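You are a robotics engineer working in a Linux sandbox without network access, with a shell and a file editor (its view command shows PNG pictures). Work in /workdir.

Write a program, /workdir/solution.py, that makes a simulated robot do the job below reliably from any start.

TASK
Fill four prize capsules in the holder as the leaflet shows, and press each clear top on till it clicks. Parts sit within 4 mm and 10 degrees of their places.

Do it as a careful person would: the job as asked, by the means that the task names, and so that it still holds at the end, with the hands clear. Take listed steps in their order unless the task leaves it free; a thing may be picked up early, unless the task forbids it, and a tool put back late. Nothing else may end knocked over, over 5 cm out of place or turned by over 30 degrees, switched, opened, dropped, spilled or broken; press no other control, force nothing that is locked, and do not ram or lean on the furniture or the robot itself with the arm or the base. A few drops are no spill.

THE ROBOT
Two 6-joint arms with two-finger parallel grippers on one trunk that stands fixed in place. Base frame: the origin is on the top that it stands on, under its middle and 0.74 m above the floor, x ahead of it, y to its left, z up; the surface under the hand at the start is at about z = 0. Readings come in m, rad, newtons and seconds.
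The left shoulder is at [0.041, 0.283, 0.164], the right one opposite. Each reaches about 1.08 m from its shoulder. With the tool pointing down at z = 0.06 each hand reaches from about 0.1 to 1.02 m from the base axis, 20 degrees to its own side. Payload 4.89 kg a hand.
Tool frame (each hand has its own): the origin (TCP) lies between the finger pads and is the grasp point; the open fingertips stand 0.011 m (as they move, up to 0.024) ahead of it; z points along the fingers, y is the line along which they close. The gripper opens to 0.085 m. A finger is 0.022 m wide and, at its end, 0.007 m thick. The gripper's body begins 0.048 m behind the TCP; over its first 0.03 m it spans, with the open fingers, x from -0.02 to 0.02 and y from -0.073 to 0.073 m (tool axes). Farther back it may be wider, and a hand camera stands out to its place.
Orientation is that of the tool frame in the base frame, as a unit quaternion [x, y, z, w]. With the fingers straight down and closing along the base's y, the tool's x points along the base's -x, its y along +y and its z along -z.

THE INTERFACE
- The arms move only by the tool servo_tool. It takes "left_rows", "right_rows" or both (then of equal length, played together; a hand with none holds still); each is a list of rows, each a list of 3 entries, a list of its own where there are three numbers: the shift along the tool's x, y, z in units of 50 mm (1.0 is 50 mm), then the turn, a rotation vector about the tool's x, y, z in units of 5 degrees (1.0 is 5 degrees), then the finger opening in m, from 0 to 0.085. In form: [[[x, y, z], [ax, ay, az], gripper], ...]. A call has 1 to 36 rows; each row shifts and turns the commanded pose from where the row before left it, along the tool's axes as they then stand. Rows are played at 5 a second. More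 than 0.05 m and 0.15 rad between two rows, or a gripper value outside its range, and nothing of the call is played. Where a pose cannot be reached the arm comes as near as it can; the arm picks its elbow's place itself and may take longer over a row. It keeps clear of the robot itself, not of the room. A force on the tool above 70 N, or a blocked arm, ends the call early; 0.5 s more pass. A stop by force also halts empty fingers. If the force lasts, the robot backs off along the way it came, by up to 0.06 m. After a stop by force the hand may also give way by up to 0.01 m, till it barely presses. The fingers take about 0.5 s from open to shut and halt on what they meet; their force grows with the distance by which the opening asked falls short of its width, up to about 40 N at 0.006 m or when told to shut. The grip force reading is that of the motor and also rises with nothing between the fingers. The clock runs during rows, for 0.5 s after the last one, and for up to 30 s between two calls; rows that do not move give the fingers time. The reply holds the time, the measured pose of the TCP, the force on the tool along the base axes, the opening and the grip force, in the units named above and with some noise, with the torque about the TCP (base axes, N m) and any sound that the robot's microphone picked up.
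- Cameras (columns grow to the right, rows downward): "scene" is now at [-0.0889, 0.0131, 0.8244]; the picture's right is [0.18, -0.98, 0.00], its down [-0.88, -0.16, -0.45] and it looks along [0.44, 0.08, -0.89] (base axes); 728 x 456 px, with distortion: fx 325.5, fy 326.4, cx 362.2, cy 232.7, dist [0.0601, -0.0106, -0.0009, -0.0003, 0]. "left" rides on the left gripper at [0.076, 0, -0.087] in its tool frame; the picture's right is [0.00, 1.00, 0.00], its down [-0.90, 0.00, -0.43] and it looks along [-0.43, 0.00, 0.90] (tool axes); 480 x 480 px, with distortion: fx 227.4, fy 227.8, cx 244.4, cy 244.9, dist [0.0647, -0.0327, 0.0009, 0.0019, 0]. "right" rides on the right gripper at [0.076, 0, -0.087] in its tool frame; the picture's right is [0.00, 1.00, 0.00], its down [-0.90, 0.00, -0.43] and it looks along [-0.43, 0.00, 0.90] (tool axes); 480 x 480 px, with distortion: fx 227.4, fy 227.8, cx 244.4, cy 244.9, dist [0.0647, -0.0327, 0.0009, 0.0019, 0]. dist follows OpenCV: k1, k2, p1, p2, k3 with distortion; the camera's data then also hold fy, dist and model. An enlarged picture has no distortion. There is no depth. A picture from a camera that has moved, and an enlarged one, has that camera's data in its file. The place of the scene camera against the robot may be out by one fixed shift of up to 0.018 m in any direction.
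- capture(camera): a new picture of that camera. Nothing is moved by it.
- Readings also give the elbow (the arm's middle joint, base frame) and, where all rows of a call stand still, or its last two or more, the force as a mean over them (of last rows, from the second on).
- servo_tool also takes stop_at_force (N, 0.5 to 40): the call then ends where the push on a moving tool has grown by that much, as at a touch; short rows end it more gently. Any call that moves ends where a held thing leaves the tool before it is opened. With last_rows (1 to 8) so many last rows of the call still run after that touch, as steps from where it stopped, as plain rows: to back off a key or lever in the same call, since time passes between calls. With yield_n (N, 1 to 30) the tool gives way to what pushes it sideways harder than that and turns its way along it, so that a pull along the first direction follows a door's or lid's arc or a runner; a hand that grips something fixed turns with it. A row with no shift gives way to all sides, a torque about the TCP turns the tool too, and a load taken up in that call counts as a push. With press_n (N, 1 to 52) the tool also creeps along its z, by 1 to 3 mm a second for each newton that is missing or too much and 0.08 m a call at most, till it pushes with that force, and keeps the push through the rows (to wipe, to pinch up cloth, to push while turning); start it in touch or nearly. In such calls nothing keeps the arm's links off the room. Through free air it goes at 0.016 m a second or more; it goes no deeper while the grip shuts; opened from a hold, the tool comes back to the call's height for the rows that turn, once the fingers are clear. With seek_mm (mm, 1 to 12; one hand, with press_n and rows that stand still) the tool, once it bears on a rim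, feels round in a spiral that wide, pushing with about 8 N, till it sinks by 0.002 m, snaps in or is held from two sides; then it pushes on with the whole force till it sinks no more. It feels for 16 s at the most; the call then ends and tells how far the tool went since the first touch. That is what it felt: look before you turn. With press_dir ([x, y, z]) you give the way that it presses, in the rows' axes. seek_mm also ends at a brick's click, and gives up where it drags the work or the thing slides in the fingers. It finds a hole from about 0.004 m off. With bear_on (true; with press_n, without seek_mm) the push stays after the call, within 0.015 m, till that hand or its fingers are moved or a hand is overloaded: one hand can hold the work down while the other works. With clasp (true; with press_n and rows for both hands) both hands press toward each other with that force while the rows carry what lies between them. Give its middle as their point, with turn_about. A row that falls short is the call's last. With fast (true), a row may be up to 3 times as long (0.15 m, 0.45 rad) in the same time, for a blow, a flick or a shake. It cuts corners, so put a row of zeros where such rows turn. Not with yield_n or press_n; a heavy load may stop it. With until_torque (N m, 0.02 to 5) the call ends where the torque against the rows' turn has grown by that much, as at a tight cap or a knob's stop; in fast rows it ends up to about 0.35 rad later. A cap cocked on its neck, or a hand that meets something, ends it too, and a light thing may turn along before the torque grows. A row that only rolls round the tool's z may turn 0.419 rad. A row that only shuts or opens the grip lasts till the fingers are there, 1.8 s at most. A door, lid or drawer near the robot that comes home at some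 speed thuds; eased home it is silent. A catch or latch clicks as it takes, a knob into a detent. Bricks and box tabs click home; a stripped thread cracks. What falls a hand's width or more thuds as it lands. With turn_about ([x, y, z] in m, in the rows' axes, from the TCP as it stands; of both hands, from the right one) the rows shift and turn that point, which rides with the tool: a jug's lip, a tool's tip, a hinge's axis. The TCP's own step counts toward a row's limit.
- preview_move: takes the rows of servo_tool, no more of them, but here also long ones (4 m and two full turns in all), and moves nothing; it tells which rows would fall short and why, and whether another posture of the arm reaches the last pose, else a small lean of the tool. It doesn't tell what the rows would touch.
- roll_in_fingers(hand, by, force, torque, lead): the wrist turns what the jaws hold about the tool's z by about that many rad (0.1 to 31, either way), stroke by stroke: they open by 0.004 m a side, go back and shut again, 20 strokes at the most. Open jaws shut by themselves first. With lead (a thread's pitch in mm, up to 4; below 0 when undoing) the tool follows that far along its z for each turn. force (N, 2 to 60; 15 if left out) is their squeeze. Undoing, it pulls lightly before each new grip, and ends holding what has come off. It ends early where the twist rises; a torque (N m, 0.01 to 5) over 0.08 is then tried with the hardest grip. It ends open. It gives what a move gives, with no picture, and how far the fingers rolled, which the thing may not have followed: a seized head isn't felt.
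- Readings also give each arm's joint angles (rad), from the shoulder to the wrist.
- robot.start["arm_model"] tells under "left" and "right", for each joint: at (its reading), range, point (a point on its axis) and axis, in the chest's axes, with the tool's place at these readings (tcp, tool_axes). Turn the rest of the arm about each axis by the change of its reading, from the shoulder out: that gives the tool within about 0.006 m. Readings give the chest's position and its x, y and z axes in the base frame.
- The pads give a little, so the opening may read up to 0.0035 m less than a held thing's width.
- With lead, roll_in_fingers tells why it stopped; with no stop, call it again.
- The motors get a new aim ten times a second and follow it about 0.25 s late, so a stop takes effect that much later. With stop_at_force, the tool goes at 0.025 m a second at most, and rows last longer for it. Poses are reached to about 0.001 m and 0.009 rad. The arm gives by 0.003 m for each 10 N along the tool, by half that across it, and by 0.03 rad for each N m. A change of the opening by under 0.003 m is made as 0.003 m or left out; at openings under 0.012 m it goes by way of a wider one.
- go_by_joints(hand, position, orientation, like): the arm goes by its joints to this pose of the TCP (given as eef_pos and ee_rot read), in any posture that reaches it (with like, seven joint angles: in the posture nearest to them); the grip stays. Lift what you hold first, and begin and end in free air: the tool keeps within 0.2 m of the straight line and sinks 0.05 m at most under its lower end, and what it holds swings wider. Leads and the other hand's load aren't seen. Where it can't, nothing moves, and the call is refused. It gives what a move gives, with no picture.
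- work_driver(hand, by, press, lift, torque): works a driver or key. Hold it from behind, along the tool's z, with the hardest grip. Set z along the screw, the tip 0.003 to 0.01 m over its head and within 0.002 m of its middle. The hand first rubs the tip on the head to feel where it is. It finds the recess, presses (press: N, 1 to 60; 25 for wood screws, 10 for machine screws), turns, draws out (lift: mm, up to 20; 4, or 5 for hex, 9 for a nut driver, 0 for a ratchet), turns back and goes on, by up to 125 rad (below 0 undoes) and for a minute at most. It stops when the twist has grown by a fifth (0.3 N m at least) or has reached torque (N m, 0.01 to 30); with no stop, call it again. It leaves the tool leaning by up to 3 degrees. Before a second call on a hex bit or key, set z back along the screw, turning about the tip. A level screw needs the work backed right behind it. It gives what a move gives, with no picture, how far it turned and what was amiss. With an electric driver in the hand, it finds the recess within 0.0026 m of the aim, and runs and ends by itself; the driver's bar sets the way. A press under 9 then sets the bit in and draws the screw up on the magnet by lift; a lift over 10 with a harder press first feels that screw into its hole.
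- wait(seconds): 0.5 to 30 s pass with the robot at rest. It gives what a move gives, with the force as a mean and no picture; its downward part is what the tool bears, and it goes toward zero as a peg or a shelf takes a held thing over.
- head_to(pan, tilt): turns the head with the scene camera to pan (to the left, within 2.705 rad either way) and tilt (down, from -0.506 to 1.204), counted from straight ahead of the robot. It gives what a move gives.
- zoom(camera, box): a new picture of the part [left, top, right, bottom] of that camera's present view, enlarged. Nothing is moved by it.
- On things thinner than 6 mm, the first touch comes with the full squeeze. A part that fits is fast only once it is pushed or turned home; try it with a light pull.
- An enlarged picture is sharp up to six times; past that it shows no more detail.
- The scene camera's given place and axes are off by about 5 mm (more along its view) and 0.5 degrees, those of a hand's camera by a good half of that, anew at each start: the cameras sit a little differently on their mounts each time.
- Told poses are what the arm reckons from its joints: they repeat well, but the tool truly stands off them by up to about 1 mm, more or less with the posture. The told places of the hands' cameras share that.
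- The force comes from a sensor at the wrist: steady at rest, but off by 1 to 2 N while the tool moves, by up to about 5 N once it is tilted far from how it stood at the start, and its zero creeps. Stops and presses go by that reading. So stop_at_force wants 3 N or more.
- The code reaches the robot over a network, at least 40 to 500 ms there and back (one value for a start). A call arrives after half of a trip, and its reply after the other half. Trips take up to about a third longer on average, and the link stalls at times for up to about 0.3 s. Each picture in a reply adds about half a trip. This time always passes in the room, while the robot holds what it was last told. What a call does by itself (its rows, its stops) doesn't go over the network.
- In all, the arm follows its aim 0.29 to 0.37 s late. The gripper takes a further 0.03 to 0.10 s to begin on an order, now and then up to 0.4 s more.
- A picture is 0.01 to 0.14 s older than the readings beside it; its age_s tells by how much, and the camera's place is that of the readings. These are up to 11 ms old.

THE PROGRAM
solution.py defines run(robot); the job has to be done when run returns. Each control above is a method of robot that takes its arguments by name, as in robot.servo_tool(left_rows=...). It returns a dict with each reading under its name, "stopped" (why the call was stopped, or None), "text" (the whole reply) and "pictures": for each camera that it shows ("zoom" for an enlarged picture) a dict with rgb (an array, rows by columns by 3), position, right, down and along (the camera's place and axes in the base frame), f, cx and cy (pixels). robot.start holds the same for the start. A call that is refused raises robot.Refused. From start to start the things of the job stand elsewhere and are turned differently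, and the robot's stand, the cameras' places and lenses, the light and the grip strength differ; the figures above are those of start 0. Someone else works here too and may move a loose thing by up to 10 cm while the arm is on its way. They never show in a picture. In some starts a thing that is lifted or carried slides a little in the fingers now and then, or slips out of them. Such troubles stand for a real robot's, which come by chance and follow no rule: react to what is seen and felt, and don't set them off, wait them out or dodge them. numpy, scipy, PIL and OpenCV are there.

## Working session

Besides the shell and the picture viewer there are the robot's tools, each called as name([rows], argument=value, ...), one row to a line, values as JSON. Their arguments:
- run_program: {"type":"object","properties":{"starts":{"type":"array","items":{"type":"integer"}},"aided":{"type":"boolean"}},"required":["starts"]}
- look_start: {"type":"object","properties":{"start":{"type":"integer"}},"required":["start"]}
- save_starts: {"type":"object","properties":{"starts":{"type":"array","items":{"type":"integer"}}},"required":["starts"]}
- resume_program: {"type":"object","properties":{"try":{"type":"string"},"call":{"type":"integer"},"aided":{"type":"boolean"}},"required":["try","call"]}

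Start 0 reads:
time_s: 0.0
left_eef_pos: [0.5157, 0.2208, 0.3233]
left_ee_rot: [0.0, 1.0, 0.0, 0.0]
left_force: [0.0, 0.0, 0.0]
left_moment: [0.0, 0.0, 0.0]
left_finger_gap: 0.0851
left_grip_force: 0.1
left_joint angles: [0.14, -0.03, 0.0, 1.66, 1.632, 1.571, 0.138]
left_elbow: [0.0471, 0.4151, 0.589]
right_eef_pos: [0.5128, -0.2272, 0.2907]
right_ee_rot: [0.001, 1.0, 0.0, 0.0]
right_force: [0.0, 0.0, 0.0]
right_moment: [0.0, 0.0, 0.0]
right_finger_gap: 0.0851
right_grip_force: 0.0
right_joint angles: [0.127, -0.033, 0.0, 1.747, 1.714, 1.571, 0.127]
right_elbow: [0.045, -0.415, 0.5891]
chest position: [0.0002, 0.0001, 0.1641]
chest axes: [[1.0, -0.0004, 0.0], [0.0004, 1.0, 0.0], [0.0, 0.0, 1.0]]
head pan, tilt: [0.182, 1.107]
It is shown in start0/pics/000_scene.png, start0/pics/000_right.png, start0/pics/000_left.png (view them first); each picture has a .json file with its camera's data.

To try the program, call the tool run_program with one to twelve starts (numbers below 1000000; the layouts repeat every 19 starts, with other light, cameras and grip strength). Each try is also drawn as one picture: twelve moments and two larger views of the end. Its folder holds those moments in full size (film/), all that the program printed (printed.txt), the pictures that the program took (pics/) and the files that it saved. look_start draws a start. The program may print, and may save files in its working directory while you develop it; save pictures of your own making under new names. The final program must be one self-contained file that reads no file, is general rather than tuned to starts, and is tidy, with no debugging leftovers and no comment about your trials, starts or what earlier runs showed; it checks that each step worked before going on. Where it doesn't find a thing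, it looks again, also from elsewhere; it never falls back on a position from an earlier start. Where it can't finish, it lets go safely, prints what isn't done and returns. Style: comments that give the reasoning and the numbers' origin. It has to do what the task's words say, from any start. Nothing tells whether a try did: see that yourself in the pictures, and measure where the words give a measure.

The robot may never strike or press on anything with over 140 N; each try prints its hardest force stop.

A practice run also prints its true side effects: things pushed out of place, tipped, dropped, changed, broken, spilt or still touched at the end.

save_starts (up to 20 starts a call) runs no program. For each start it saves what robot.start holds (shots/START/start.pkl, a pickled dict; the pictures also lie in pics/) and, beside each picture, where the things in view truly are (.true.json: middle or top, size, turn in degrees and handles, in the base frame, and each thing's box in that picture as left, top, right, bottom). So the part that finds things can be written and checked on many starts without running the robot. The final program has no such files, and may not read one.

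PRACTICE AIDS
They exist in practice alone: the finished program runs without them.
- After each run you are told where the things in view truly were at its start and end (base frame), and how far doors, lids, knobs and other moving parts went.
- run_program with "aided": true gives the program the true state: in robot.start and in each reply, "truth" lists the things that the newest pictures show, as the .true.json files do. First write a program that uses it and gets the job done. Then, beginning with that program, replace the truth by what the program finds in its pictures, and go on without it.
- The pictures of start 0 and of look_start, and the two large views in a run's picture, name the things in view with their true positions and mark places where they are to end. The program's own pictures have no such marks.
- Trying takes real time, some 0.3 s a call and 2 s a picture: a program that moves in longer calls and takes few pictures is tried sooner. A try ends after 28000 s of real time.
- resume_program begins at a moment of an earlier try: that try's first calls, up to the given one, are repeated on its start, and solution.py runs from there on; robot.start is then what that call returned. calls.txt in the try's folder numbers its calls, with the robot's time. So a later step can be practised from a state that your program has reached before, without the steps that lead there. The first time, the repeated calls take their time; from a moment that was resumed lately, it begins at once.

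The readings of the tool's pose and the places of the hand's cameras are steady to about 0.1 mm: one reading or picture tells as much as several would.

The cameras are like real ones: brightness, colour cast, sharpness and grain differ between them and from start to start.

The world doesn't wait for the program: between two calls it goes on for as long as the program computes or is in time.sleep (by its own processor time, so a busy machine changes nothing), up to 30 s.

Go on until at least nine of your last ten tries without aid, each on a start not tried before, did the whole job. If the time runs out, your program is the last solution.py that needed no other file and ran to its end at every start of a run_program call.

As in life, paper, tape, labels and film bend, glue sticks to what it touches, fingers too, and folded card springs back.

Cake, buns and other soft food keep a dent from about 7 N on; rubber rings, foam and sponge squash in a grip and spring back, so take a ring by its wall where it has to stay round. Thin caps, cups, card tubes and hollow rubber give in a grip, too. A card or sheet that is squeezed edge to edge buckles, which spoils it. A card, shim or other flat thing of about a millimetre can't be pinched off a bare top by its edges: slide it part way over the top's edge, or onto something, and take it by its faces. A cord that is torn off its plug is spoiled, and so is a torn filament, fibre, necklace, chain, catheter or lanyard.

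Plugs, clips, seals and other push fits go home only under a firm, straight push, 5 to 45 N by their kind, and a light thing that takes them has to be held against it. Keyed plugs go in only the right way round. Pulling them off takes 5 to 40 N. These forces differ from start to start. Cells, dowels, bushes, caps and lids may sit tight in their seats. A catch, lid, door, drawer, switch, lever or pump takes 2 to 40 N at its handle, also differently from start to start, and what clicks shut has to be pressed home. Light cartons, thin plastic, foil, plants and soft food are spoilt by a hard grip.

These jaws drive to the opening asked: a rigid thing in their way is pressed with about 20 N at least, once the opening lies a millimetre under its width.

```bash
cd /workdir; ls -laR . | head -50; cat start0/pics/*.json; nproc; free -g; python3 -c "import cv2, scipy, numpy; print(cv2.__version__, scipy.__version__, numpy.__version__)"
```

```text
.:
total 16
drwxr-xr-x  4 agent agent 4096 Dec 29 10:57 .
drwxr-xr-x 22 root  root  4096 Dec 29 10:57 ..
drwxr-xr-x  2 agent agent 4096 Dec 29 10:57 pics
drwxr-xr-x  3 agent agent 4096 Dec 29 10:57 start0

./pics:
total 8
drwxr-xr-x 2 agent agent 4096 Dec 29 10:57 .
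drwxr-xr-x 4 agent agent 4096 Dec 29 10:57 ..

./start0:
total 12
drwxr-xr-x 3 agent agent 4096 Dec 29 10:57 .
drwxr-xr-x 4 agent agent 4096 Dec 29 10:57 ..
drwxr-xr-x 2 agent agent 4096 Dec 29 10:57 pics

./start0/pics:
total 1144
drwxr-xr-x 2 agent agent   4096 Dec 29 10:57 .
drwxr-xr-x 3 agent agent   4096 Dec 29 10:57 ..
-rw-r--r-- 1 agent agent    273 Jan  1  1970 000_left.json
-rw-r--r-- 1 agent agent 320074 Jan  1  1970 000_left.png
-rw-r--r-- 1 agent agent    274 Jan  1  1970 000_right.json
-rw-r--r-- 1 agent agent 295146 Jan  1  1970 000_right.png
-rw-r--r-- 1 agent agent    276 Jan  1  1970 000_scene.json
-rw-r--r-- 1 agent agent 527135 Jan  1  1970 000_scene.png
{"position": [0.4403, 0.2215, 0.4101], "right": [0.0026, 1.0, 0.001], "down": [0.9021, -0.0028, 0.4315], "along": [0.4315, -0.0001, -0.9021], "f": 227.4, "cx": 244.4, "cy": 244.9, "fy": 227.8, "dist": [0.0647, -0.0327, 0.0009, 0.0019, 0], "model": "radial", "age_s": 0.128}{"position": [0.4367, -0.2266, 0.3772], "right": [0.0033, 1.0, 0.0017], "down": [0.9022, -0.0037, 0.4312], "along": [0.4312, 0.0001, -0.9022], "f": 227.4, "cx": 244.4, "cy": 244.9, "fy": 227.8, "dist": [0.0647, -0.0327, 0.0009, 0.0019, 0], "model": "radial", "age_s": 0.113}{"position": [-0.0889, 0.0131, 0.8244], "right": [0.18, -0.9837, 0.0], "down": [-0.8798, -0.161, -0.4472], "along": [0.4399, 0.0805, -0.8944], "f": 325.5, "cx": 362.2, "cy": 232.7, "fy": 326.4, "dist": [0.0601, -0.0106, -0.0009, -0.0003, 0], "model": "radial", "age_s": 0.129}2
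               total        used        free      shared  buff/cache   available
Mem:               3           0           3           0           0           3
Swap:              0           0           0
4.12.0 1.16.1 2.3.5
```

View /workdir/start0/pics/000_scene.png

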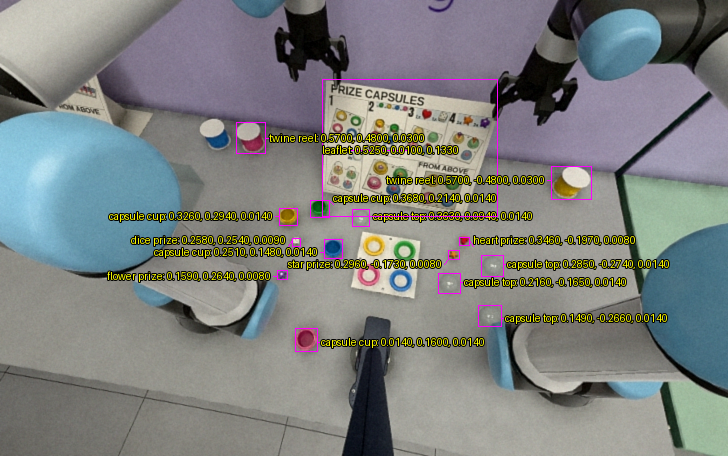

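View /workdir/start0/pics/000_right.png

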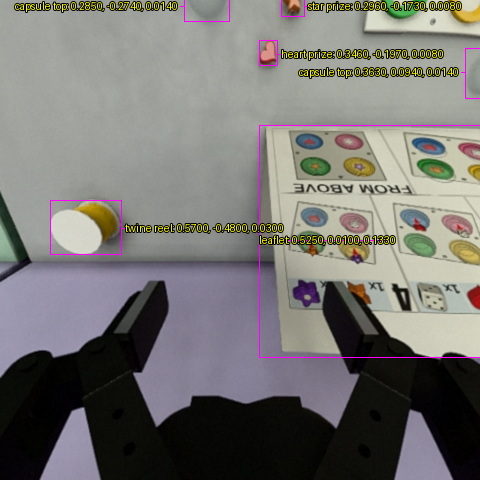

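View /workdir/start0/pics/000_left.png

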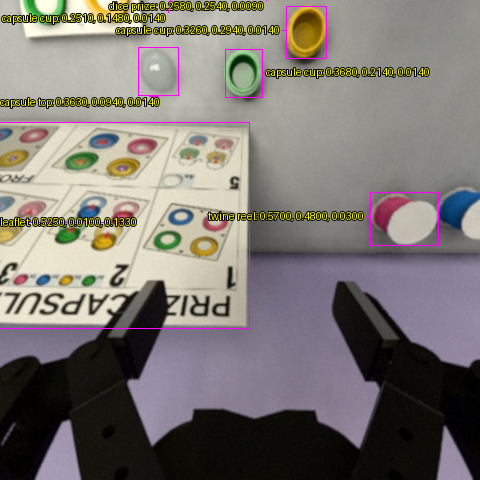

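save_starts(starts=[0,1,2,3,4,5,6,7,8,9,10,11,12,13,14,15,16,17,18])

```text
shots/0: start.pkl, pics/000_scene.true.json, pics/000_right.true.json, pics/000_left.true.json
shots/1: start.pkl, pics/000_scene.true.json, pics/000_right.true.json, pics/000_left.true.json
shots/2: start.pkl, pics/000_scene.true.json, pics/000_right.true.json, pics/000_left.true.json
shots/3: start.pkl, pics/000_scene.true.json, pics/000_right.true.json, pics/000_left.true.json
shots/4: start.pkl, pics/000_scene.true.json, pics/000_right.true.json, pics/000_left.true.json
shots/5: start.pkl, pics/000_scene.true.json, pics/000_right.true.json, pics/000_left.true.json
shots/6: start.pkl, pics/000_scene.true.json, pics/000_right.true.json, pics/000_left.true.json
shots/7: start.pkl, pics/000_scene.true.json, pics/000_right.true.json, pics/000_left.true.json
shots/8: start.pkl, pics/000_scene.true.json, pics/000_right.true.json, pics/000_left.true.json
shots/9: start.pkl, pics/000_scene.true.json, pics/000_right.true.json, pics/000_left.true.json
shots/10: start.pkl, pics/000_scene.true.json, pics/000_right.true.json, pics/000_left.true.json
shots/11: start.pkl, pics/000_scene.true.json, pics/000_right.true.json, pics/000_left.true.json
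shots/12: start.pkl, pics/000_scene.true.json, pics/000_right.true.json, pics/000_left.true.json
shots/13: start.pkl, pics/000_scene.true.json, pics/000_right.true.json, pics/000_left.true.json
shots/14: start.pkl, pics/000_scene.true.json, pics/000_right.true.json, pics/000_left.true.json
shots/15: start.pkl, pics/000_scene.true.json, pics/000_right.true.json, pics/000_left.true.json
shots/16: start.pkl, pics/000_scene.true.json, pics/000_right.true.json, pics/000_left.true.json
shots/17: start.pkl, pics/000_scene.true.json, pics/000_right.true.json, pics/000_left.true.json
shots/18: start.pkl, pics/000_scene.true.json, pics/000_right.true.json, pics/000_left.true.json
```

```bash
cd /workdir; ls -R shots/0; cat shots/0/pics/000_scene.true.json; python3 -c "
import pickle
s=pickle.load(open('shots/0/start.pkl','rb'))
for k,v in s.items():
    if k=='pictures':
        for c,p in v.items(): print(c,{a:(b.shape if a=='rgb' else b) for a,b in p.items()})
    else: print(k,repr(v))
"
```

```text
shots/0:
pics
start.pkl

shots/0/pics:
000_left.json
000_left.png
000_left.true.json
000_right.json
000_right.png
000_right.true.json
000_scene.json
000_scene.png
000_scene.true.json
{"time_s": 0.0, "things": [{"name": "capsule cup", "centre": [0.014, 0.16, 0.014], "size": [0.05, 0.05, 0.028], "yaw": 38.0, "tilt": 0, "foot_top_z": [0.0, 0.028], "box": [295, 328, 317, 351]}, {"name": "dice prize", "centre": [0.258, 0.254, 0.009], "size": [0.018, 0.018, 0.018], "yaw": 103.0, "tilt": 0, "foot_top_z": [0.0, 0.018], "box": [292, 238, 300, 246]}, {"name": "capsule cup", "centre": [0.251, 0.148, 0.014], "size": [0.05, 0.05, 0.028], "yaw": -159.0, "tilt": 0, "foot_top_z": [0.0, 0.028], "box": [324, 239, 342, 258]}, {"name": "heart prize", "centre": [0.346, -0.197, 0.008], "size": [0.023,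 0.021, 0.015], "yaw": 144.0, "tilt": 0, "foot_top_z": [0.0, 0.015], "box": [459, 237, 469, 245]}, {"name": "capsule cup", "centre": [0.326, 0.294, 0.014], "size": [0.05, 0.05, 0.028], "yaw": -175.0, "tilt": 0, "foot_top_z": [0.0, 0.028], "box": [279, 208, 297, 225]}, {"name": "flower prize", "centre": [0.159, 0.264, 0.008], "size": [0.022, 0.021, 0.015], "yaw": 149.0, "tilt": 0, "foot_top_z": [0.0, 0.015], "box": [277, 270, 287, 279]}, {"name": "capsule cup", "centre": [0.368, 0.214, 0.014], "size": [0.05, 0.05, 0.028], "yaw": -165.0, "tilt": 0, "foot_top_z": [0.0, 0.028], "box": [310, 200, 329, 217]}, {"name": "star prize", "centre": [0.296, -0.173, 0.008], "size": [0.023, 0.022, 0.015], "yaw": 168.0, "tilt": 0, "foot_top_z": [0.0, 0.015], "box": [448, 250, 459, 259]}, {"name": "capsule top", "centre": [0.363, 0.094, 0.014], "size": [0.051, 0.051, 0.027], "yaw": 176.0, "tilt": 0, "foot_top_z": [0.0, 0.027], "box": [352, 209, 369, 226]}, {"name": "capsule top", "centre": [0.149, -0.266, 0.014], "size": [0.051, 0.051, 0.027], "yaw": -32.0, "tilt": 0, "foot_top_z": [0.0, 0.027], "box": [478, 305, 501, 326]}, {"name": "capsule top", "centre": [0.216, -0.165, 0.014], "size": [0.051, 0.051, 0.027], "yaw": 127.0, "tilt": 0, "foot_top_z": [0.0, 0.027], "box": [438, 273, 460, 293]}, {"name": "capsule top", "centre": [0.285, -0.274, 0.014], "size": [0.051, 0.051, 0.027], "yaw": 176.0, "tilt": 0, "foot_top_z": [0.0, 0.027], "box": [481, 255, 503, 276]}, {"name": "leaflet", "centre": [0.525, 0.01, 0.133], "size": [0.42, 0.193, 0.265], "yaw": -91.0, "tilt": 0, "foot_top_z": [0.0, 0.265], "box": [322, 79, 497, 216]}, {"name": "twine reel", "centre": [0.57, -0.48, 0.03], "size": [0.072, 0.072, 0.06], "yaw": -100.0, "tilt": 0, "foot_top_z": [0.0, 0.06], "box": [551, 166, 591, 199]}, {"name":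 "twine reel", "centre": [0.57, 0.48, 0.03], "size": [0.072, 0.072, 0.06], "yaw": 180.0, "tilt": 0, "foot_top_z": [0.0, 0.06], "box": [236, 122, 265, 153]}]}stopped None
text 'time_s: 0.0\nleft_eef_pos: [0.5157, 0.2208, 0.3233]\nleft_ee_rot: [0.0, 1.0, 0.0, 0.0]\nleft_force: [0.0, 0.0, 0.0]\nleft_moment: [0.0, 0.0, 0.0]\nleft_finger_gap: 0.0851\nleft_grip_force: 0.1\nleft_joint angles: [0.14, -0.03, 0.0, 1.66, 1.632, 1.571, 0.138]\nleft_elbow: [0.0471, 0.4151, 0.589]\nright_eef_pos: [0.5128, -0.2272, 0.2907]\nright_ee_rot: [0.001, 1.0, 0.0, 0.0]\nright_force: [0.0, 0.0, 0.0]\nright_moment: [0.0, 0.0, 0.0]\nright_finger_gap: 0.0851\nright_grip_force: 0.0\nright_joint angles: [0.127, -0.033, 0.0, 1.747, 1.714, 1.571, 0.127]\nright_elbow: [0.045, -0.415, 0.5891]\nchest position: [0.0002, 0.0001, 0.1641]\nchest axes: [[1.0, -0.0004, 0.0], [0.0004, 1.0, 0.0], [0.0, 0.0, 1.0]]\nhead pan, tilt: [0.182, 1.107]'
time_s 0.0
left_eef_pos [0.5157, 0.2208, 0.3233]
left_ee_rot [0.0, 1.0, 0.0, 0.0]
left_force [0.0, 0.0, 0.0]
left_moment [0.0, 0.0, 0.0]
left_finger_gap 0.0851
left_grip_force 0.1
left_joint angles [0.14, -0.03, 0.0, 1.66, 1.632, 1.571, 0.138]
left_elbow [0.0471, 0.4151, 0.589]
right_eef_pos [0.5128, -0.2272, 0.2907]
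right_ee_rot [0.001, 1.0, 0.0, 0.0]
right_force [0.0, 0.0, 0.0]
right_moment [0.0, 0.0, 0.0]
right_finger_gap 0.0851
right_grip_force 0.0
right_joint angles [0.127, -0.033, 0.0, 1.747, 1.714, 1.571, 0.127]
right_elbow [0.045, -0.415, 0.5891]
chest position [0.0002, 0.0001, 0.1641]
chest axes [[1.0, -0.0004, 0.0], [0.0004, 1.0, 0.0], [0.0, 0.0, 1.0]]
head pan, tilt [0.182, 1.107]
scene {'position': array([-0.0889,  0.0131,  0.8244]), 'right': array([ 0.18  , -0.9837,  0.    ]), 'down': array([-0.8798, -0.161 , -0.4472]), 'along': array([ 0.4399,  0.0805, -0.8944]), 'f': 325.5, 'cx': 362.2, 'cy': 232.7, 'fy': 326.4, 'dist': array([ 0.0601, -0.0106, -0.0009, -0.0003,  0.    ]), 'model': 'radial', 'age_s': 0.129, 'rgb': (456, 728, 3)}
right {'position': array([ 0.4367, -0.2266,  0.3772]), 'right': array([0.0033, 1.    , 0.0017]), 'down': array([ 0.9022, -0.0037,  0.4312]), 'along': array([ 4.312e-01,  1.000e-04, -9.022e-01]), 'f': 227.4, 'cx': 244.4, 'cy': 244.9, 'fy': 227.8, 'dist': array([ 0.0647, -0.0327,  0.0009,  0.0019,  0.    ]), 'model': 'radial', 'age_s': 0.113, 'rgb': (480, 480, 3)}
left {'position': array([0.4403, 0.2215, 0.4101]), 'right': array([0.0026, 1.    , 0.001 ]), 'down': array([ 0.9021, -0.0028,  0.4315]), 'along': array([ 4.315e-01, -1.000e-04, -9.021e-01]), 'f': 227.4, 'cx': 244.4, 'cy': 244.9, 'fy': 227.8, 'dist': array([ 0.0647, -0.0327,  0.0009,  0.0019,  0.    ]), 'model': 'radial', 'age_s': 0.128, 'rgb': (480, 480, 3)}
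arm_model {'left': {'at': [0.13875, -0.02932, 0.0, 1.66016, 1.63101, 1.57097, 0.1384], 'range': [[-2.96706, 2.96706], [-1.65806, 1.95477], [0.0, 0.0], [0.03491, 2.86234], [-1.15192, 4.76475], [-2.96706, 2.96706], [-3.05433, 3.05433]], 'point': [[0.06, 0.42, 0.0], [0.0409, 0.2833, 0.0], [0.0409, 0.2833, 0.0], [0.0467, 0.4148, 0.4249], [0.4342, 0.3607, 0.4013], [0.4166, 0.2349, 0.4013], [0.5157, 0.2211, 0.3014]], 'axis': [[0.0, 0.0, -1.0], [0.1383, 0.9904, 0.0], [0.0, 0.0, 0.0], [0.1383, 0.9904, 0.0], [-0.1383, -0.9904, 0.0], [0.9904, -0.1383, 0.0003], [-0.0003, -0.0002, 1.0]], 'slides': [False, False, False, False, False, False, False], 'tcp': [0.5157, 0.2211, 0.1593], 'tool_axes': [[-1.0, 0.0004, -0.0003], [0.0004, 1.0, 0.0002], [0.0003, 0.0002, -1.0]]}, 'right': {'at': [0.12671, -0.03368, 0.0, 1.74795, 1.71426, 1.57027, 0.12758], 'range': [[-2.96706, 2.96706], [-1.65806, 1.95477], [0.0, 0.0], [0.03491, 2.86234], [-1.15192, 4.76475], [-2.96706, 2.96706], [-3.05433, 3.05433]], 'point': [[0.06, -0.42, 0.0], [0.0426, -0.2831, 0.0], [0.0426, -0.2831, 0.0], [0.0449, -0.4149, 0.4248], [0.4298, -0.3658, 0.3688], [0.4138, -0.2399, 0.3688], [0.5129, -0.2272, 0.2688]], 'axis': [[0.0, 0.0, 1.0], [-0.1264, 0.992, 0.0], [0.0, 0.0, 0.0], [-0.1264, 0.992, 0.0], [0.1264, -0.992, 0.0], [-0.992, -0.1264, 0.0], [-0.0001, 0.0005, -1.0]], 'slides': [False, False, False, False, False, False, False], 'tcp': [0.5129, -0.2271, 0.1267], 'tool_axes': [[-1.0, 0.0009, 0.0001], [0.0009, 1.0, 0.0005], [-0.0001, 0.0005, -1.0]]}}
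```

```bash
cd /workdir; mkdir -p tmp; python3 -c "
import cv2,numpy as np
ims=[cv2.imread(f'shots/{i}/pics/000_scene.png') for i in range(19)]
print([i.shape for i in ims])
ims=[cv2.resize(i,(728,456)) for i in ims]
for k,i in enumerate(ims): cv2.putText(i,str(k),(10,30),0,1,(0,0,255),2)
ims.append(ims[0]*0)
for j in range(0,20,6):
    g=ims[j:j+6]
    while len(g)<6: g.append(ims[0]*0)
    cv2.imwrite(f'tmp/sheet{j//6}.png',np.vstack([np.hstack(g[a:a+2]) for a in (0,2,4)]))
"
```

```text
[(456, 728, 3), (456, 728, 3), (456, 728, 3), (456, 728, 3), (456, 728, 3), (456, 728, 3), (456, 728, 3), (456, 728, 3), (456, 728, 3), (456, 728, 3), (456, 728, 3), (456, 728, 3), (456, 728, 3), (456, 728, 3), (456, 728, 3), (456, 728, 3), (456, 728, 3), (456, 728, 3), (456, 728, 3)]
```

View /workdir/tmp/sheet0.png

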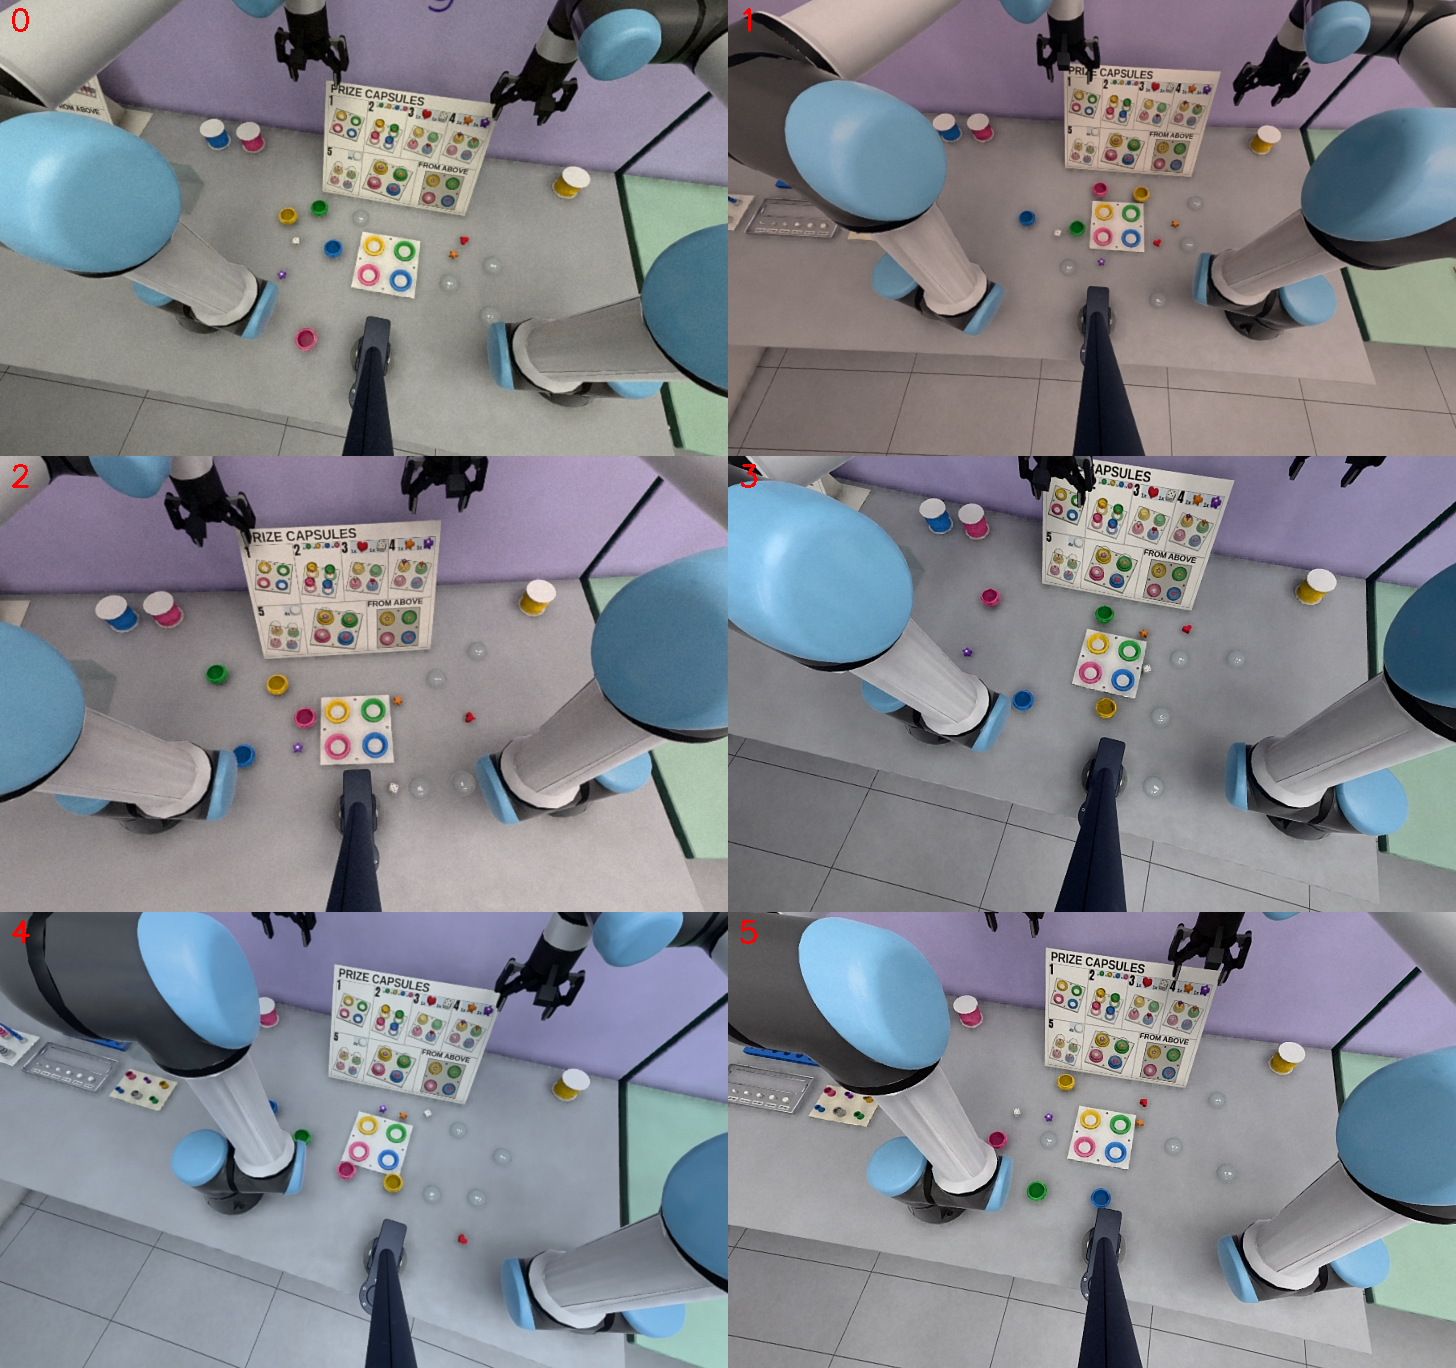

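View /workdir/tmp/sheet1.png

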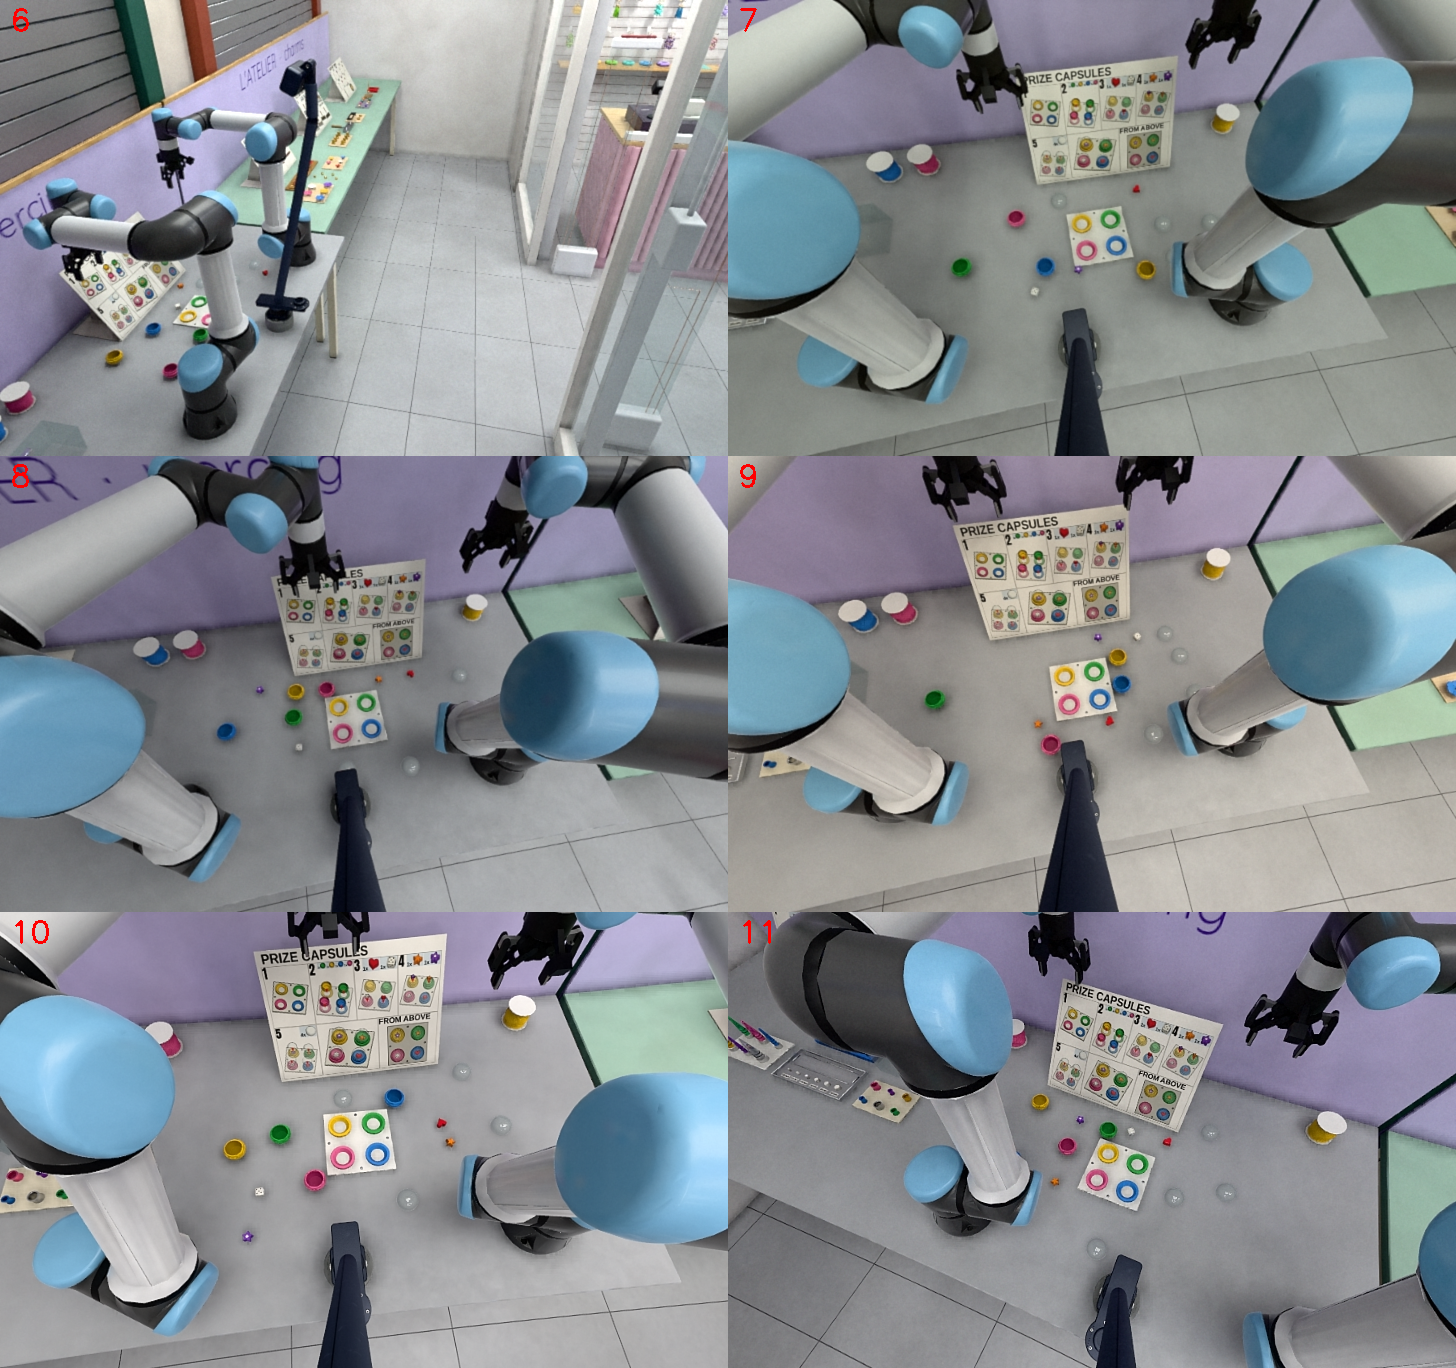

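View /workdir/tmp/sheet2.png

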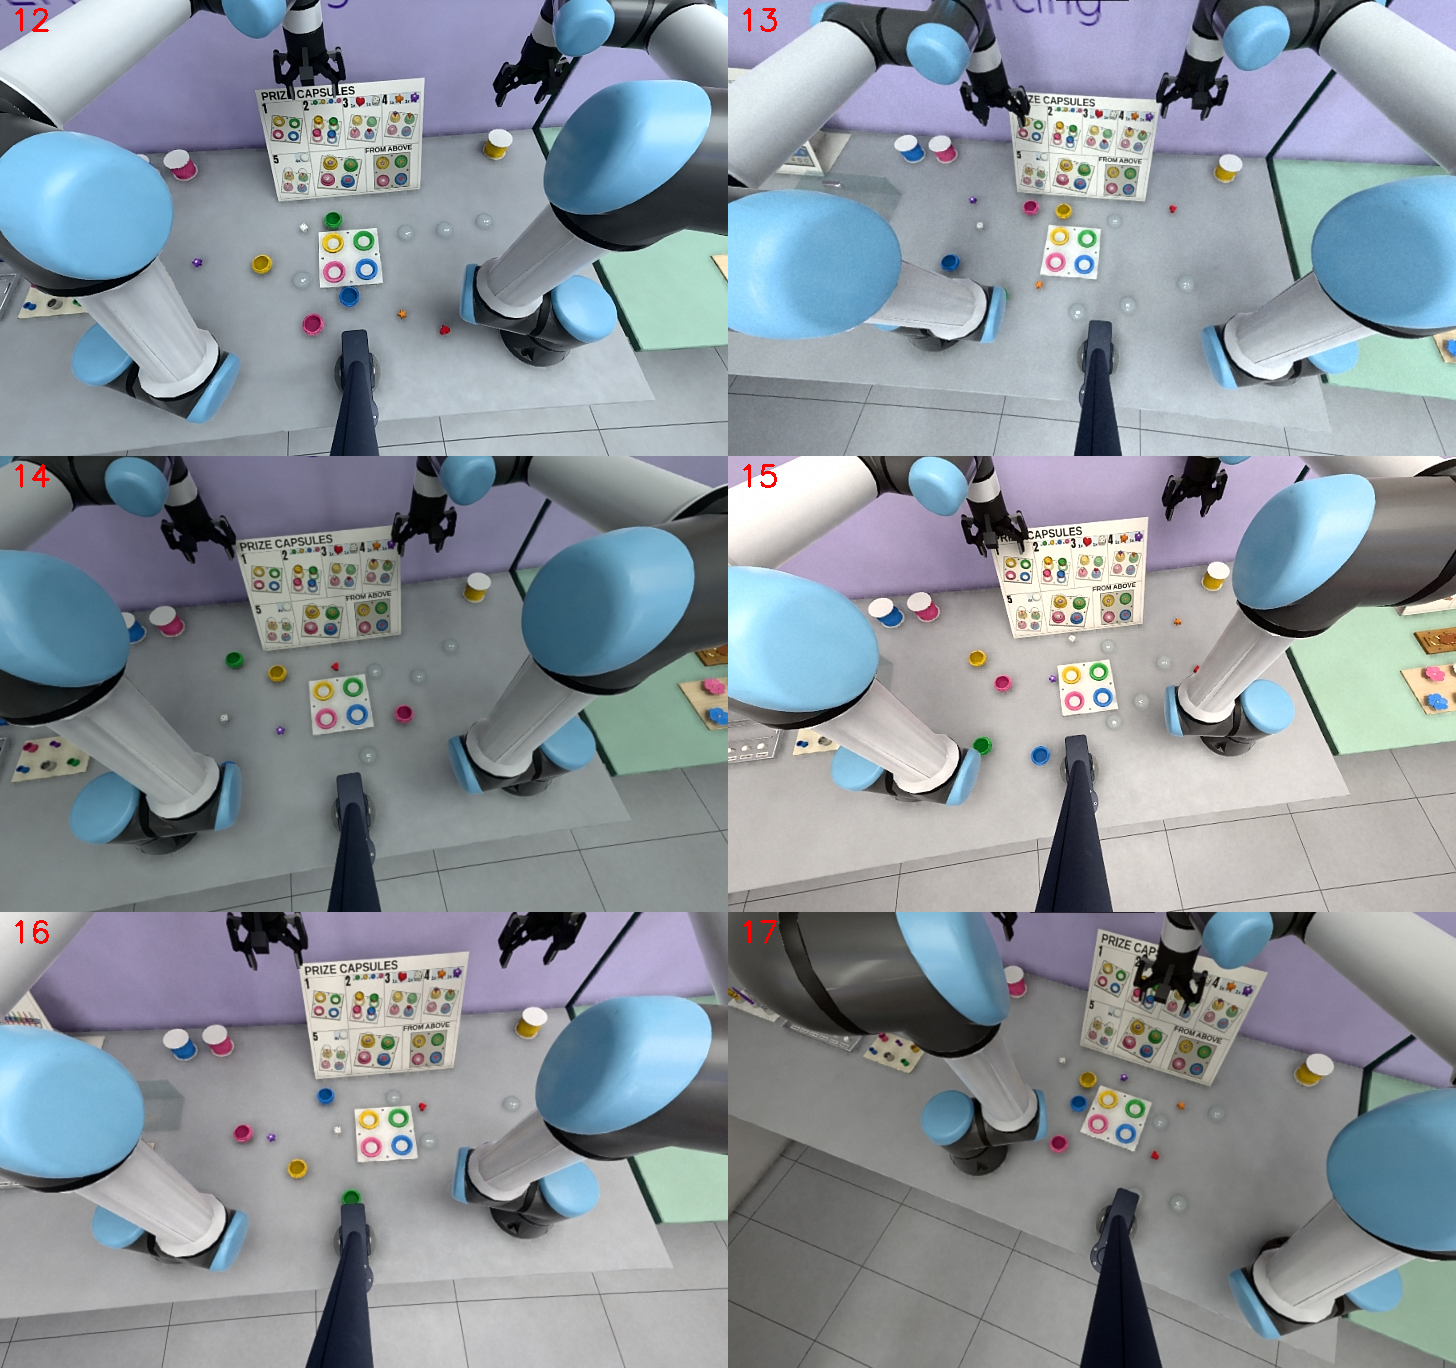

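```bash
cd /workdir; python3 -c "
import json,pickle
for i in range(19):
    T={}
    for c in ('scene','left','right'):
        for t in json.load(open(f'shots/{i}/pics/000_{c}.true.json'))['things']:
            T[(t['name'],tuple(t['centre']))]=t
    s=pickle.load(open(f'shots/{i}/start.pkl','rb'))
    print(i,'cam',s['pictures']['scene']['position'],s['pictures']['scene']['f'],'fL',s['pictures']['left']['f'],s['head pan, tilt'] if 'head pan, tilt' in s else None,s['left_eef_pos'],s['right_eef_pos'])
    print('   ',' '.join(f\"{k[0].replace('capsule ','').replace(' prize','')}({k[1][0]:.2f},{k[1][1]:.2f}\"+(f',{k[1][2]:.3f},{t[\"yaw\"]}' if k[0]=='leaflet' else '')+(f' tilt{t[\"tilt\"]}' if t['tilt'] else '')+')' for k,t in sorted(T.items()) if 'twine' not in k[0]))
"
```

```text
0 cam [-0.0889  0.0131  0.8244] 325.5 fL 227.4 [0.182, 1.107] [0.5157, 0.2208, 0.3233] [0.5128, -0.2272, 0.2907]
    cup(0.01,0.16) cup(0.25,0.15) cup(0.33,0.29) cup(0.37,0.21) top(0.15,-0.27) top(0.22,-0.17) top(0.28,-0.27) top(0.36,0.09) dice(0.26,0.25) flower(0.16,0.26) heart(0.35,-0.20) leaflet(0.53,0.01,0.133,-91.0) star(0.30,-0.17)
1 cam [-0.092   0.0041  0.8212] 291.9 fL 227.4 [0.059, 1.152] [0.552, 0.0986, 0.2976] [0.5407, -0.375, 0.2578]
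    cup(0.27,0.07) cup(0.29,0.23) cup(0.40,-0.12) cup(0.41,0.01) top(0.07,-0.17) top(0.15,0.09) top(0.24,-0.26) top(0.38,-0.29) dice(0.25,0.13) flower(0.17,-0.01) heart(0.24,-0.17) leaflet(0.58,-0.08,0.133,-92.0) star(0.30,-0.23)
2 cam [-0.0905 -0.0029  0.8223] 370.9 fL 227.4 [-0.042, 1.136] [0.5034, 0.2487, 0.2686] [0.5333, -0.174, 0.309]
    cup(0.13,0.25) cup(0.22,0.12) cup(0.30,0.18) cup(0.34,0.33) top(0.05,-0.13) top(0.06,-0.23) top(0.31,-0.20) top(0.38,-0.31) dice(0.05,-0.08) flower(0.15,0.13) heart(0.21,-0.27) leaflet(0.48,0.02,0.133,-88.0) star(0.25,-0.10)
3 cam [-0.099   0.015   0.8175] 345.4 fL 227.4 [0.241, 1.21] [0.5139, 0.2251, 0.2678] [0.6002, -0.2623, 0.3313]
    cup(0.14,0.23) cup(0.16,0.03) cup(0.40,0.41) cup(0.42,0.10) top(0.01,-0.11) top(0.18,-0.10) top(0.34,-0.12) top(0.38,-0.26) dice(0.29,-0.04) flower(0.23,0.41) heart(0.43,-0.13) leaflet(0.58,0.08,0.133,-89.0) star(0.39,-0.02)
4 cam [-0.0937  0.0205  0.8221] 319.1 fL 227.4 [0.298, 1.14] [0.6043, 0.4286, 0.3144] [0.5446, -0.1332, 0.3067]
    cup(0.18,0.16) cup(0.19,0.03) cup(0.24,0.30) cup(0.30,0.43) top(0.19,-0.07) top(0.22,-0.19) top(0.35,-0.23) top(0.40,-0.11) dice(0.42,-0.01) flower(0.40,0.12) heart(0.10,-0.17) leaflet(0.57,0.10,0.133,-86.0) star(0.40,0.06)
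5 cam [-0.0928  0.0125  0.8214] 330.9 fL 227.4 [0.183, 1.15] [0.605, 0.3173, 0.326] [0.5523, -0.1001, 0.3128]
    cup(0.10,0.18) cup(0.12,0.03) cup(0.22,0.32) cup(0.43,0.18) top(0.25,-0.28) top(0.25,0.19) top(0.30,-0.14) top(0.46,-0.25) dice(0.32,0.30) flower(0.32,0.21) heart(0.42,-0.05) leaflet(0.58,0.05,0.133,-90.0) star(0.35,-0.04)
6 cam [-0.5558  1.2807  1.2148] 492.8 fL 227.4 None [0.5287, 0.1869, 0.2962] [0.568, -0.4126, 0.3165]
    cup(0.24,0.13) cup(0.25,0.29) cup(0.41,0.13) cup(0.46,0.28) top(0.22,-0.32) top(0.38,-0.16) top(0.40,-0.28) dice(0.40,-0.00) heart(0.16,-0.27) leaflet(0.59,-0.02,0.133,-91.0) star(0.45,-0.12)
7 cam [-0.0904 -0.0119  0.8231] 314.8 fL 227.4 [-0.171, 1.126] [0.5527, 0.0974, 0.2574] [0.549, -0.4135, 0.3081]
    cup(0.16,-0.20) cup(0.22,0.06) cup(0.26,0.28) cup(0.38,0.12) top(0.19,-0.29) top(0.28,-0.42) top(0.29,-0.29) top(0.42,-0.00) dice(0.16,0.09) flower(0.20,-0.03) heart(0.42,-0.24) leaflet(0.59,-0.16,0.133,-91.0)
8 cam [-0.0874 -0.0131  0.8257] 293.8 fL 227.4 [-0.178, 1.089] [0.475, 0.0033, 0.2912] [0.4552, -0.412, 0.3193]
    cup(0.26,0.31) cup(0.27,0.13) cup(0.34,0.02) cup(0.35,0.11) top(0.07,-0.18) top(0.10,-0.00) top(0.18,-0.41) top(0.33,-0.40) dice(0.18,0.12) flower(0.38,0.22) heart(0.36,-0.25) leaflet(0.51,-0.09,0.133,-90.0) star(0.36,-0.15)
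9 cam [-0.0949 -0.011   0.8197] 322.4 fL 227.4 [-0.168, 1.175] [0.5478, 0.1194, 0.3208] [0.5031, -0.2472, 0.3357]
    cup(0.10,0.05) cup(0.23,-0.16) cup(0.27,0.34) cup(0.31,-0.17) top(0.08,-0.21) top(0.17,-0.35) top(0.29,-0.34) top(0.37,-0.32) dice(0.37,-0.24) flower(0.39,-0.12) heart(0.13,-0.11) leaflet(0.53,-0.02,0.133,-90.0) star(0.16,0.08)
10 cam [-0.0916 -0.0078  0.8217] 366.5 fL 227.4 [-0.113, 1.145] [0.5606, -0.0238, 0.3193] [0.4625, -0.3804, 0.2984]
    cup(0.20,0.06) cup(0.29,0.24) cup(0.32,0.14) cup(0.39,-0.15) top(0.13,-0.15) top(0.30,-0.41) top(0.41,-0.02) top(0.46,-0.34) dice(0.18,0.19) flower(0.09,0.21) heart(0.32,-0.26) leaflet(0.58,-0.07,0.133,-88.0) star(0.26,-0.27)
11 cam [-0.0897  0.0286  0.8275] 335.5 fL 227.4 [0.386, 1.065] [0.6068, 0.3861, 0.2954] [0.5464, -0.127, 0.3096]
    cup(0.31,0.25) cup(0.40,0.17) cup(0.41,0.39) top(0.09,0.08) top(0.28,-0.06) top(0.34,-0.18) top(0.51,-0.10) dice(0.42,0.11) flower(0.41,0.26) heart(0.43,0.00) leaflet(0.58,0.19,0.133,-92.0) star(0.20,0.24)
12 cam [-0.0841 -0.0063  0.8277] 338.4 fL 227.4 [-0.082, 1.063] [0.5582, 0.051, 0.3111] [0.5514, -0.4345, 0.2578]
    cup(0.12,0.10) cup(0.18,0.01) cup(0.28,0.23) cup(0.40,0.04) top(0.23,0.13) top(0.35,-0.16) top(0.35,-0.27) top(0.37,-0.38) dice(0.39,0.12) flower(0.31,0.40) heart(0.08,-0.21) leaflet(0.59,-0.01,0.133,-89.0) star(0.12,-0.12)
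13 cam [-0.0852  0.0073  0.8268] 303.3 fL 227.4 [0.096, 1.073] [0.4887, 0.2754, 0.2951] [0.5371, -0.1613, 0.3091]
    cup(0.13,0.28) cup(0.22,0.44) cup(0.42,0.14) cup(0.42,0.24) top(0.11,0.06) top(0.14,-0.07) top(0.22,-0.23) top(0.41,-0.02) dice(0.35,0.39) flower(0.44,0.44) heart(0.46,-0.21) leaflet(0.58,0.09,0.133,-90.0) star(0.18,0.18)
14 cam [-0.0876 -0.0105  0.8252] 323.4 fL 227.4 [-0.145, 1.096] [0.6222, 0.2672, 0.2438] [0.5645, -0.2471, 0.2546]
    cup(0.14,0.29) cup(0.23,-0.17) cup(0.40,0.17) cup(0.47,0.29) top(0.14,-0.05) top(0.34,-0.23) top(0.38,-0.11) top(0.43,-0.35) dice(0.29,0.31) flower(0.23,0.16) heart(0.41,0.00) leaflet(0.59,-0.00,0.133,-90.0)
15 cam [-0.0941 -0.0086  0.82  ] 294.9 fL 227.4 [-0.131, 1.171] [0.5467, 0.126, 0.2432] [0.5939, -0.3658, 0.2578]
    cup(0.05,0.10) cup(0.10,0.25) cup(0.28,0.20) cup(0.37,0.27) top(0.12,-0.11) top(0.17,-0.20) top(0.29,-0.29) top(0.37,-0.13) dice(0.41,-0.03) flower(0.28,0.05) heart(0.25,-0.39) leaflet(0.53,-0.05,0.133,-90.0) star(0.43,-0.37)
16 cam [-0.0935 -0.0051  0.8201] 327.1 fL 227.4 [-0.075, 1.169] [0.5464, 0.1287, 0.3386] [0.5314, -0.4083, 0.3235]
    cup(0.11,0.00) cup(0.20,0.14) cup(0.31,0.29) cup(0.41,0.06) top(0.12,-0.27) top(0.26,-0.21) top(0.36,-0.47) top(0.40,-0.13) dice(0.30,0.03) flower(0.30,0.22) heart(0.36,-0.22) leaflet(0.58,-0.12,0.133,-89.0)
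17 cam [-0.1005  0.0231  0.8181] 310.2 fL 227.4 [0.368, 1.199] [0.5143, 0.5239, 0.2829] [0.4685, 0.0731, 0.2632]
    cup(0.15,0.22) cup(0.28,0.21) cup(0.37,0.22) top(0.09,-0.02) top(0.11,-0.13) top(0.32,-0.02) top(0.40,-0.16) case cover(0.39,0.79) dice(0.41,0.32) flower(0.42,0.12) heart(0.21,-0.04) leaflet(0.58,0.08,0.133,-90.0) star(0.39,-0.06)
18 cam [-0.0855 -0.0034  0.8264] 280.8 fL 227.4 [-0.045, 1.08] [0.5509, 0.3177, 0.3408] [0.5644, -0.1882, 0.3246]
    cup(0.14,0.02) cup(0.36,0.17) cup(0.42,0.06) cup(0.46,0.36) top(0.15,-0.21) top(0.23,-0.07) top(0.27,-0.35) top(0.41,-0.11) flower(0.29,0.35) heart(0.12,-0.08) leaflet(0.58,0.05,0.133,-91.0) star(0.36,-0.30)
```

```bash
cd /workdir; cat > solution.py <<'EOF'
import numpy as np
def run(robot):
    r = robot.zoom(camera="scene", box=[315, 70, 505, 225])
    print(r["text"])
    print({k:v for k,v in r["pictures"]["zoom"].items() if k!='rgb'}, r["pictures"]["zoom"]["rgb"].shape)
    r = robot.zoom(camera="scene", box=[340, 220, 430, 310])
    r = robot.zoom(camera="scene", box=[405, 150, 485, 215])
    r = robot.zoom(camera="scene", box=[410, 95, 500, 165])
    r = robot.zoom(camera="scene", box=[320, 85, 410, 155])
    r = robot.zoom(camera="scene", box=[320, 140, 420, 210])
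    r = robot.zoom(camera="right", box=[270, 115, 400, 205])
    r = robot.zoom(camera="left", box=[130, 0, 340, 110])
    r = robot.capture(camera="left")
    print(r["text"]); print(r.keys())
    print([a for a in dir(robot)])
EOF
```

```text
(no output)
```

run_program(starts=[0], aided=true)

```text
start 0: the program ran to its end; ended at 1 s after 9 calls; force stops 0; side effects: none; picture: runs/002_start0/film.png
truly, at the start (base frame, m): capsule cup middle [0.014, 0.16, 0.014], turned 38.0 degrees; dice prize middle [0.258, 0.254, 0.009], turned 103.0 degrees; capsule cup middle [0.251, 0.148, 0.014], turned -159.0 degrees; heart prize middle [0.346, -0.197, 0.008], turned 144.0 degrees; capsule cup middle [0.326, 0.294, 0.014], turned -175.0 degrees; flower prize middle [0.159, 0.264, 0.008], turned 149.0 degrees; capsule cup middle [0.368, 0.214, 0.014], turned -165.0 degrees; star prize middle [0.296, -0.173, 0.008], turned 168.0 degrees; capsule top middle [0.363, 0.094, 0.014], turned 176.0 degrees; capsule top middle [0.149, -0.266, 0.014], turned -32.0 degrees; capsule top middle [0.216, -0.165, 0.014], turned 127.0 degrees; capsule top middle [0.285, -0.274, 0.014], turned 176.0 degrees; leaflet middle [0.525, 0.01, 0.133], turned -91.0 degrees; twine reel middle [0.57, -0.48, 0.03], turned -100.0 degrees; twine reel middle [0.57, 0.48, 0.03], turned 180.0 degrees
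truly, at the end (base frame, m): capsule cup middle [0.014, 0.16, 0.014], turned 38.0 degrees; dice prize middle [0.258, 0.254, 0.009], turned 103.0 degrees; capsule cup middle [0.251, 0.148, 0.014], turned -159.0 degrees; heart prize middle [0.346, -0.197, 0.008], turned 144.0 degrees; capsule cup middle [0.326, 0.294, 0.014], turned -175.0 degrees; flower prize middle [0.159, 0.264, 0.008], turned 149.0 degrees; capsule cup middle [0.368, 0.214, 0.014], turned -165.0 degrees; star prize middle [0.296, -0.173, 0.008], turned 168.0 degrees; capsule top middle [0.363, 0.094, 0.014], turned 176.0 degrees; capsule top middle [0.149, -0.266, 0.014], turned -32.0 degrees; capsule top middle [0.216, -0.165, 0.014], turned 127.0 degrees; capsule top middle [0.285, -0.274, 0.014], turned 176.0 degrees; leaflet middle [0.525, 0.01, 0.133], turned -91.0 degrees; twine reel middle [0.57, -0.48, 0.03], turned -100.0 degrees; twine reel middle [0.57, 0.48, 0.03], turned 180.0 degrees
2.98 times; it has an f, cx and cy of its own
{'position': array([-0.0889,  0.013 ,  0.8244]), 'right': array([ 0.1803, -0.9836,  0.    ]), 'down': array([-0.8798, -0.1613, -0.4472]), 'along': array([ 0.4399,  0.0806, -0.8944]), 'f': 970.3, 'cx': 223.6, 'cy': 475.7, 'age_s': 0.123} (453, 728, 3)
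taken
dict_keys(['stopped', 'text', 'taken', 'truth', 'pictures'])
['Refused', '__class__', '__delattr__', '__dict__', '__dir__', '__doc__', '__eq__', '__firstlineno__', '__format__', '__ge__', '__getattr__', '__getattribute__', '__getstate__', '__gt__', '__hash__', '__init__', '__init_subclass__', '__le__', '__lt__', '__module__', '__ne__', '__new__', '__reduce__', '__reduce_ex__', '__repr__', '__setattr__', '__sizeof__', '__static_attributes__', '__str__', '__subclasshook__', '__weakref__', '_answer', '_n', 'start']
```

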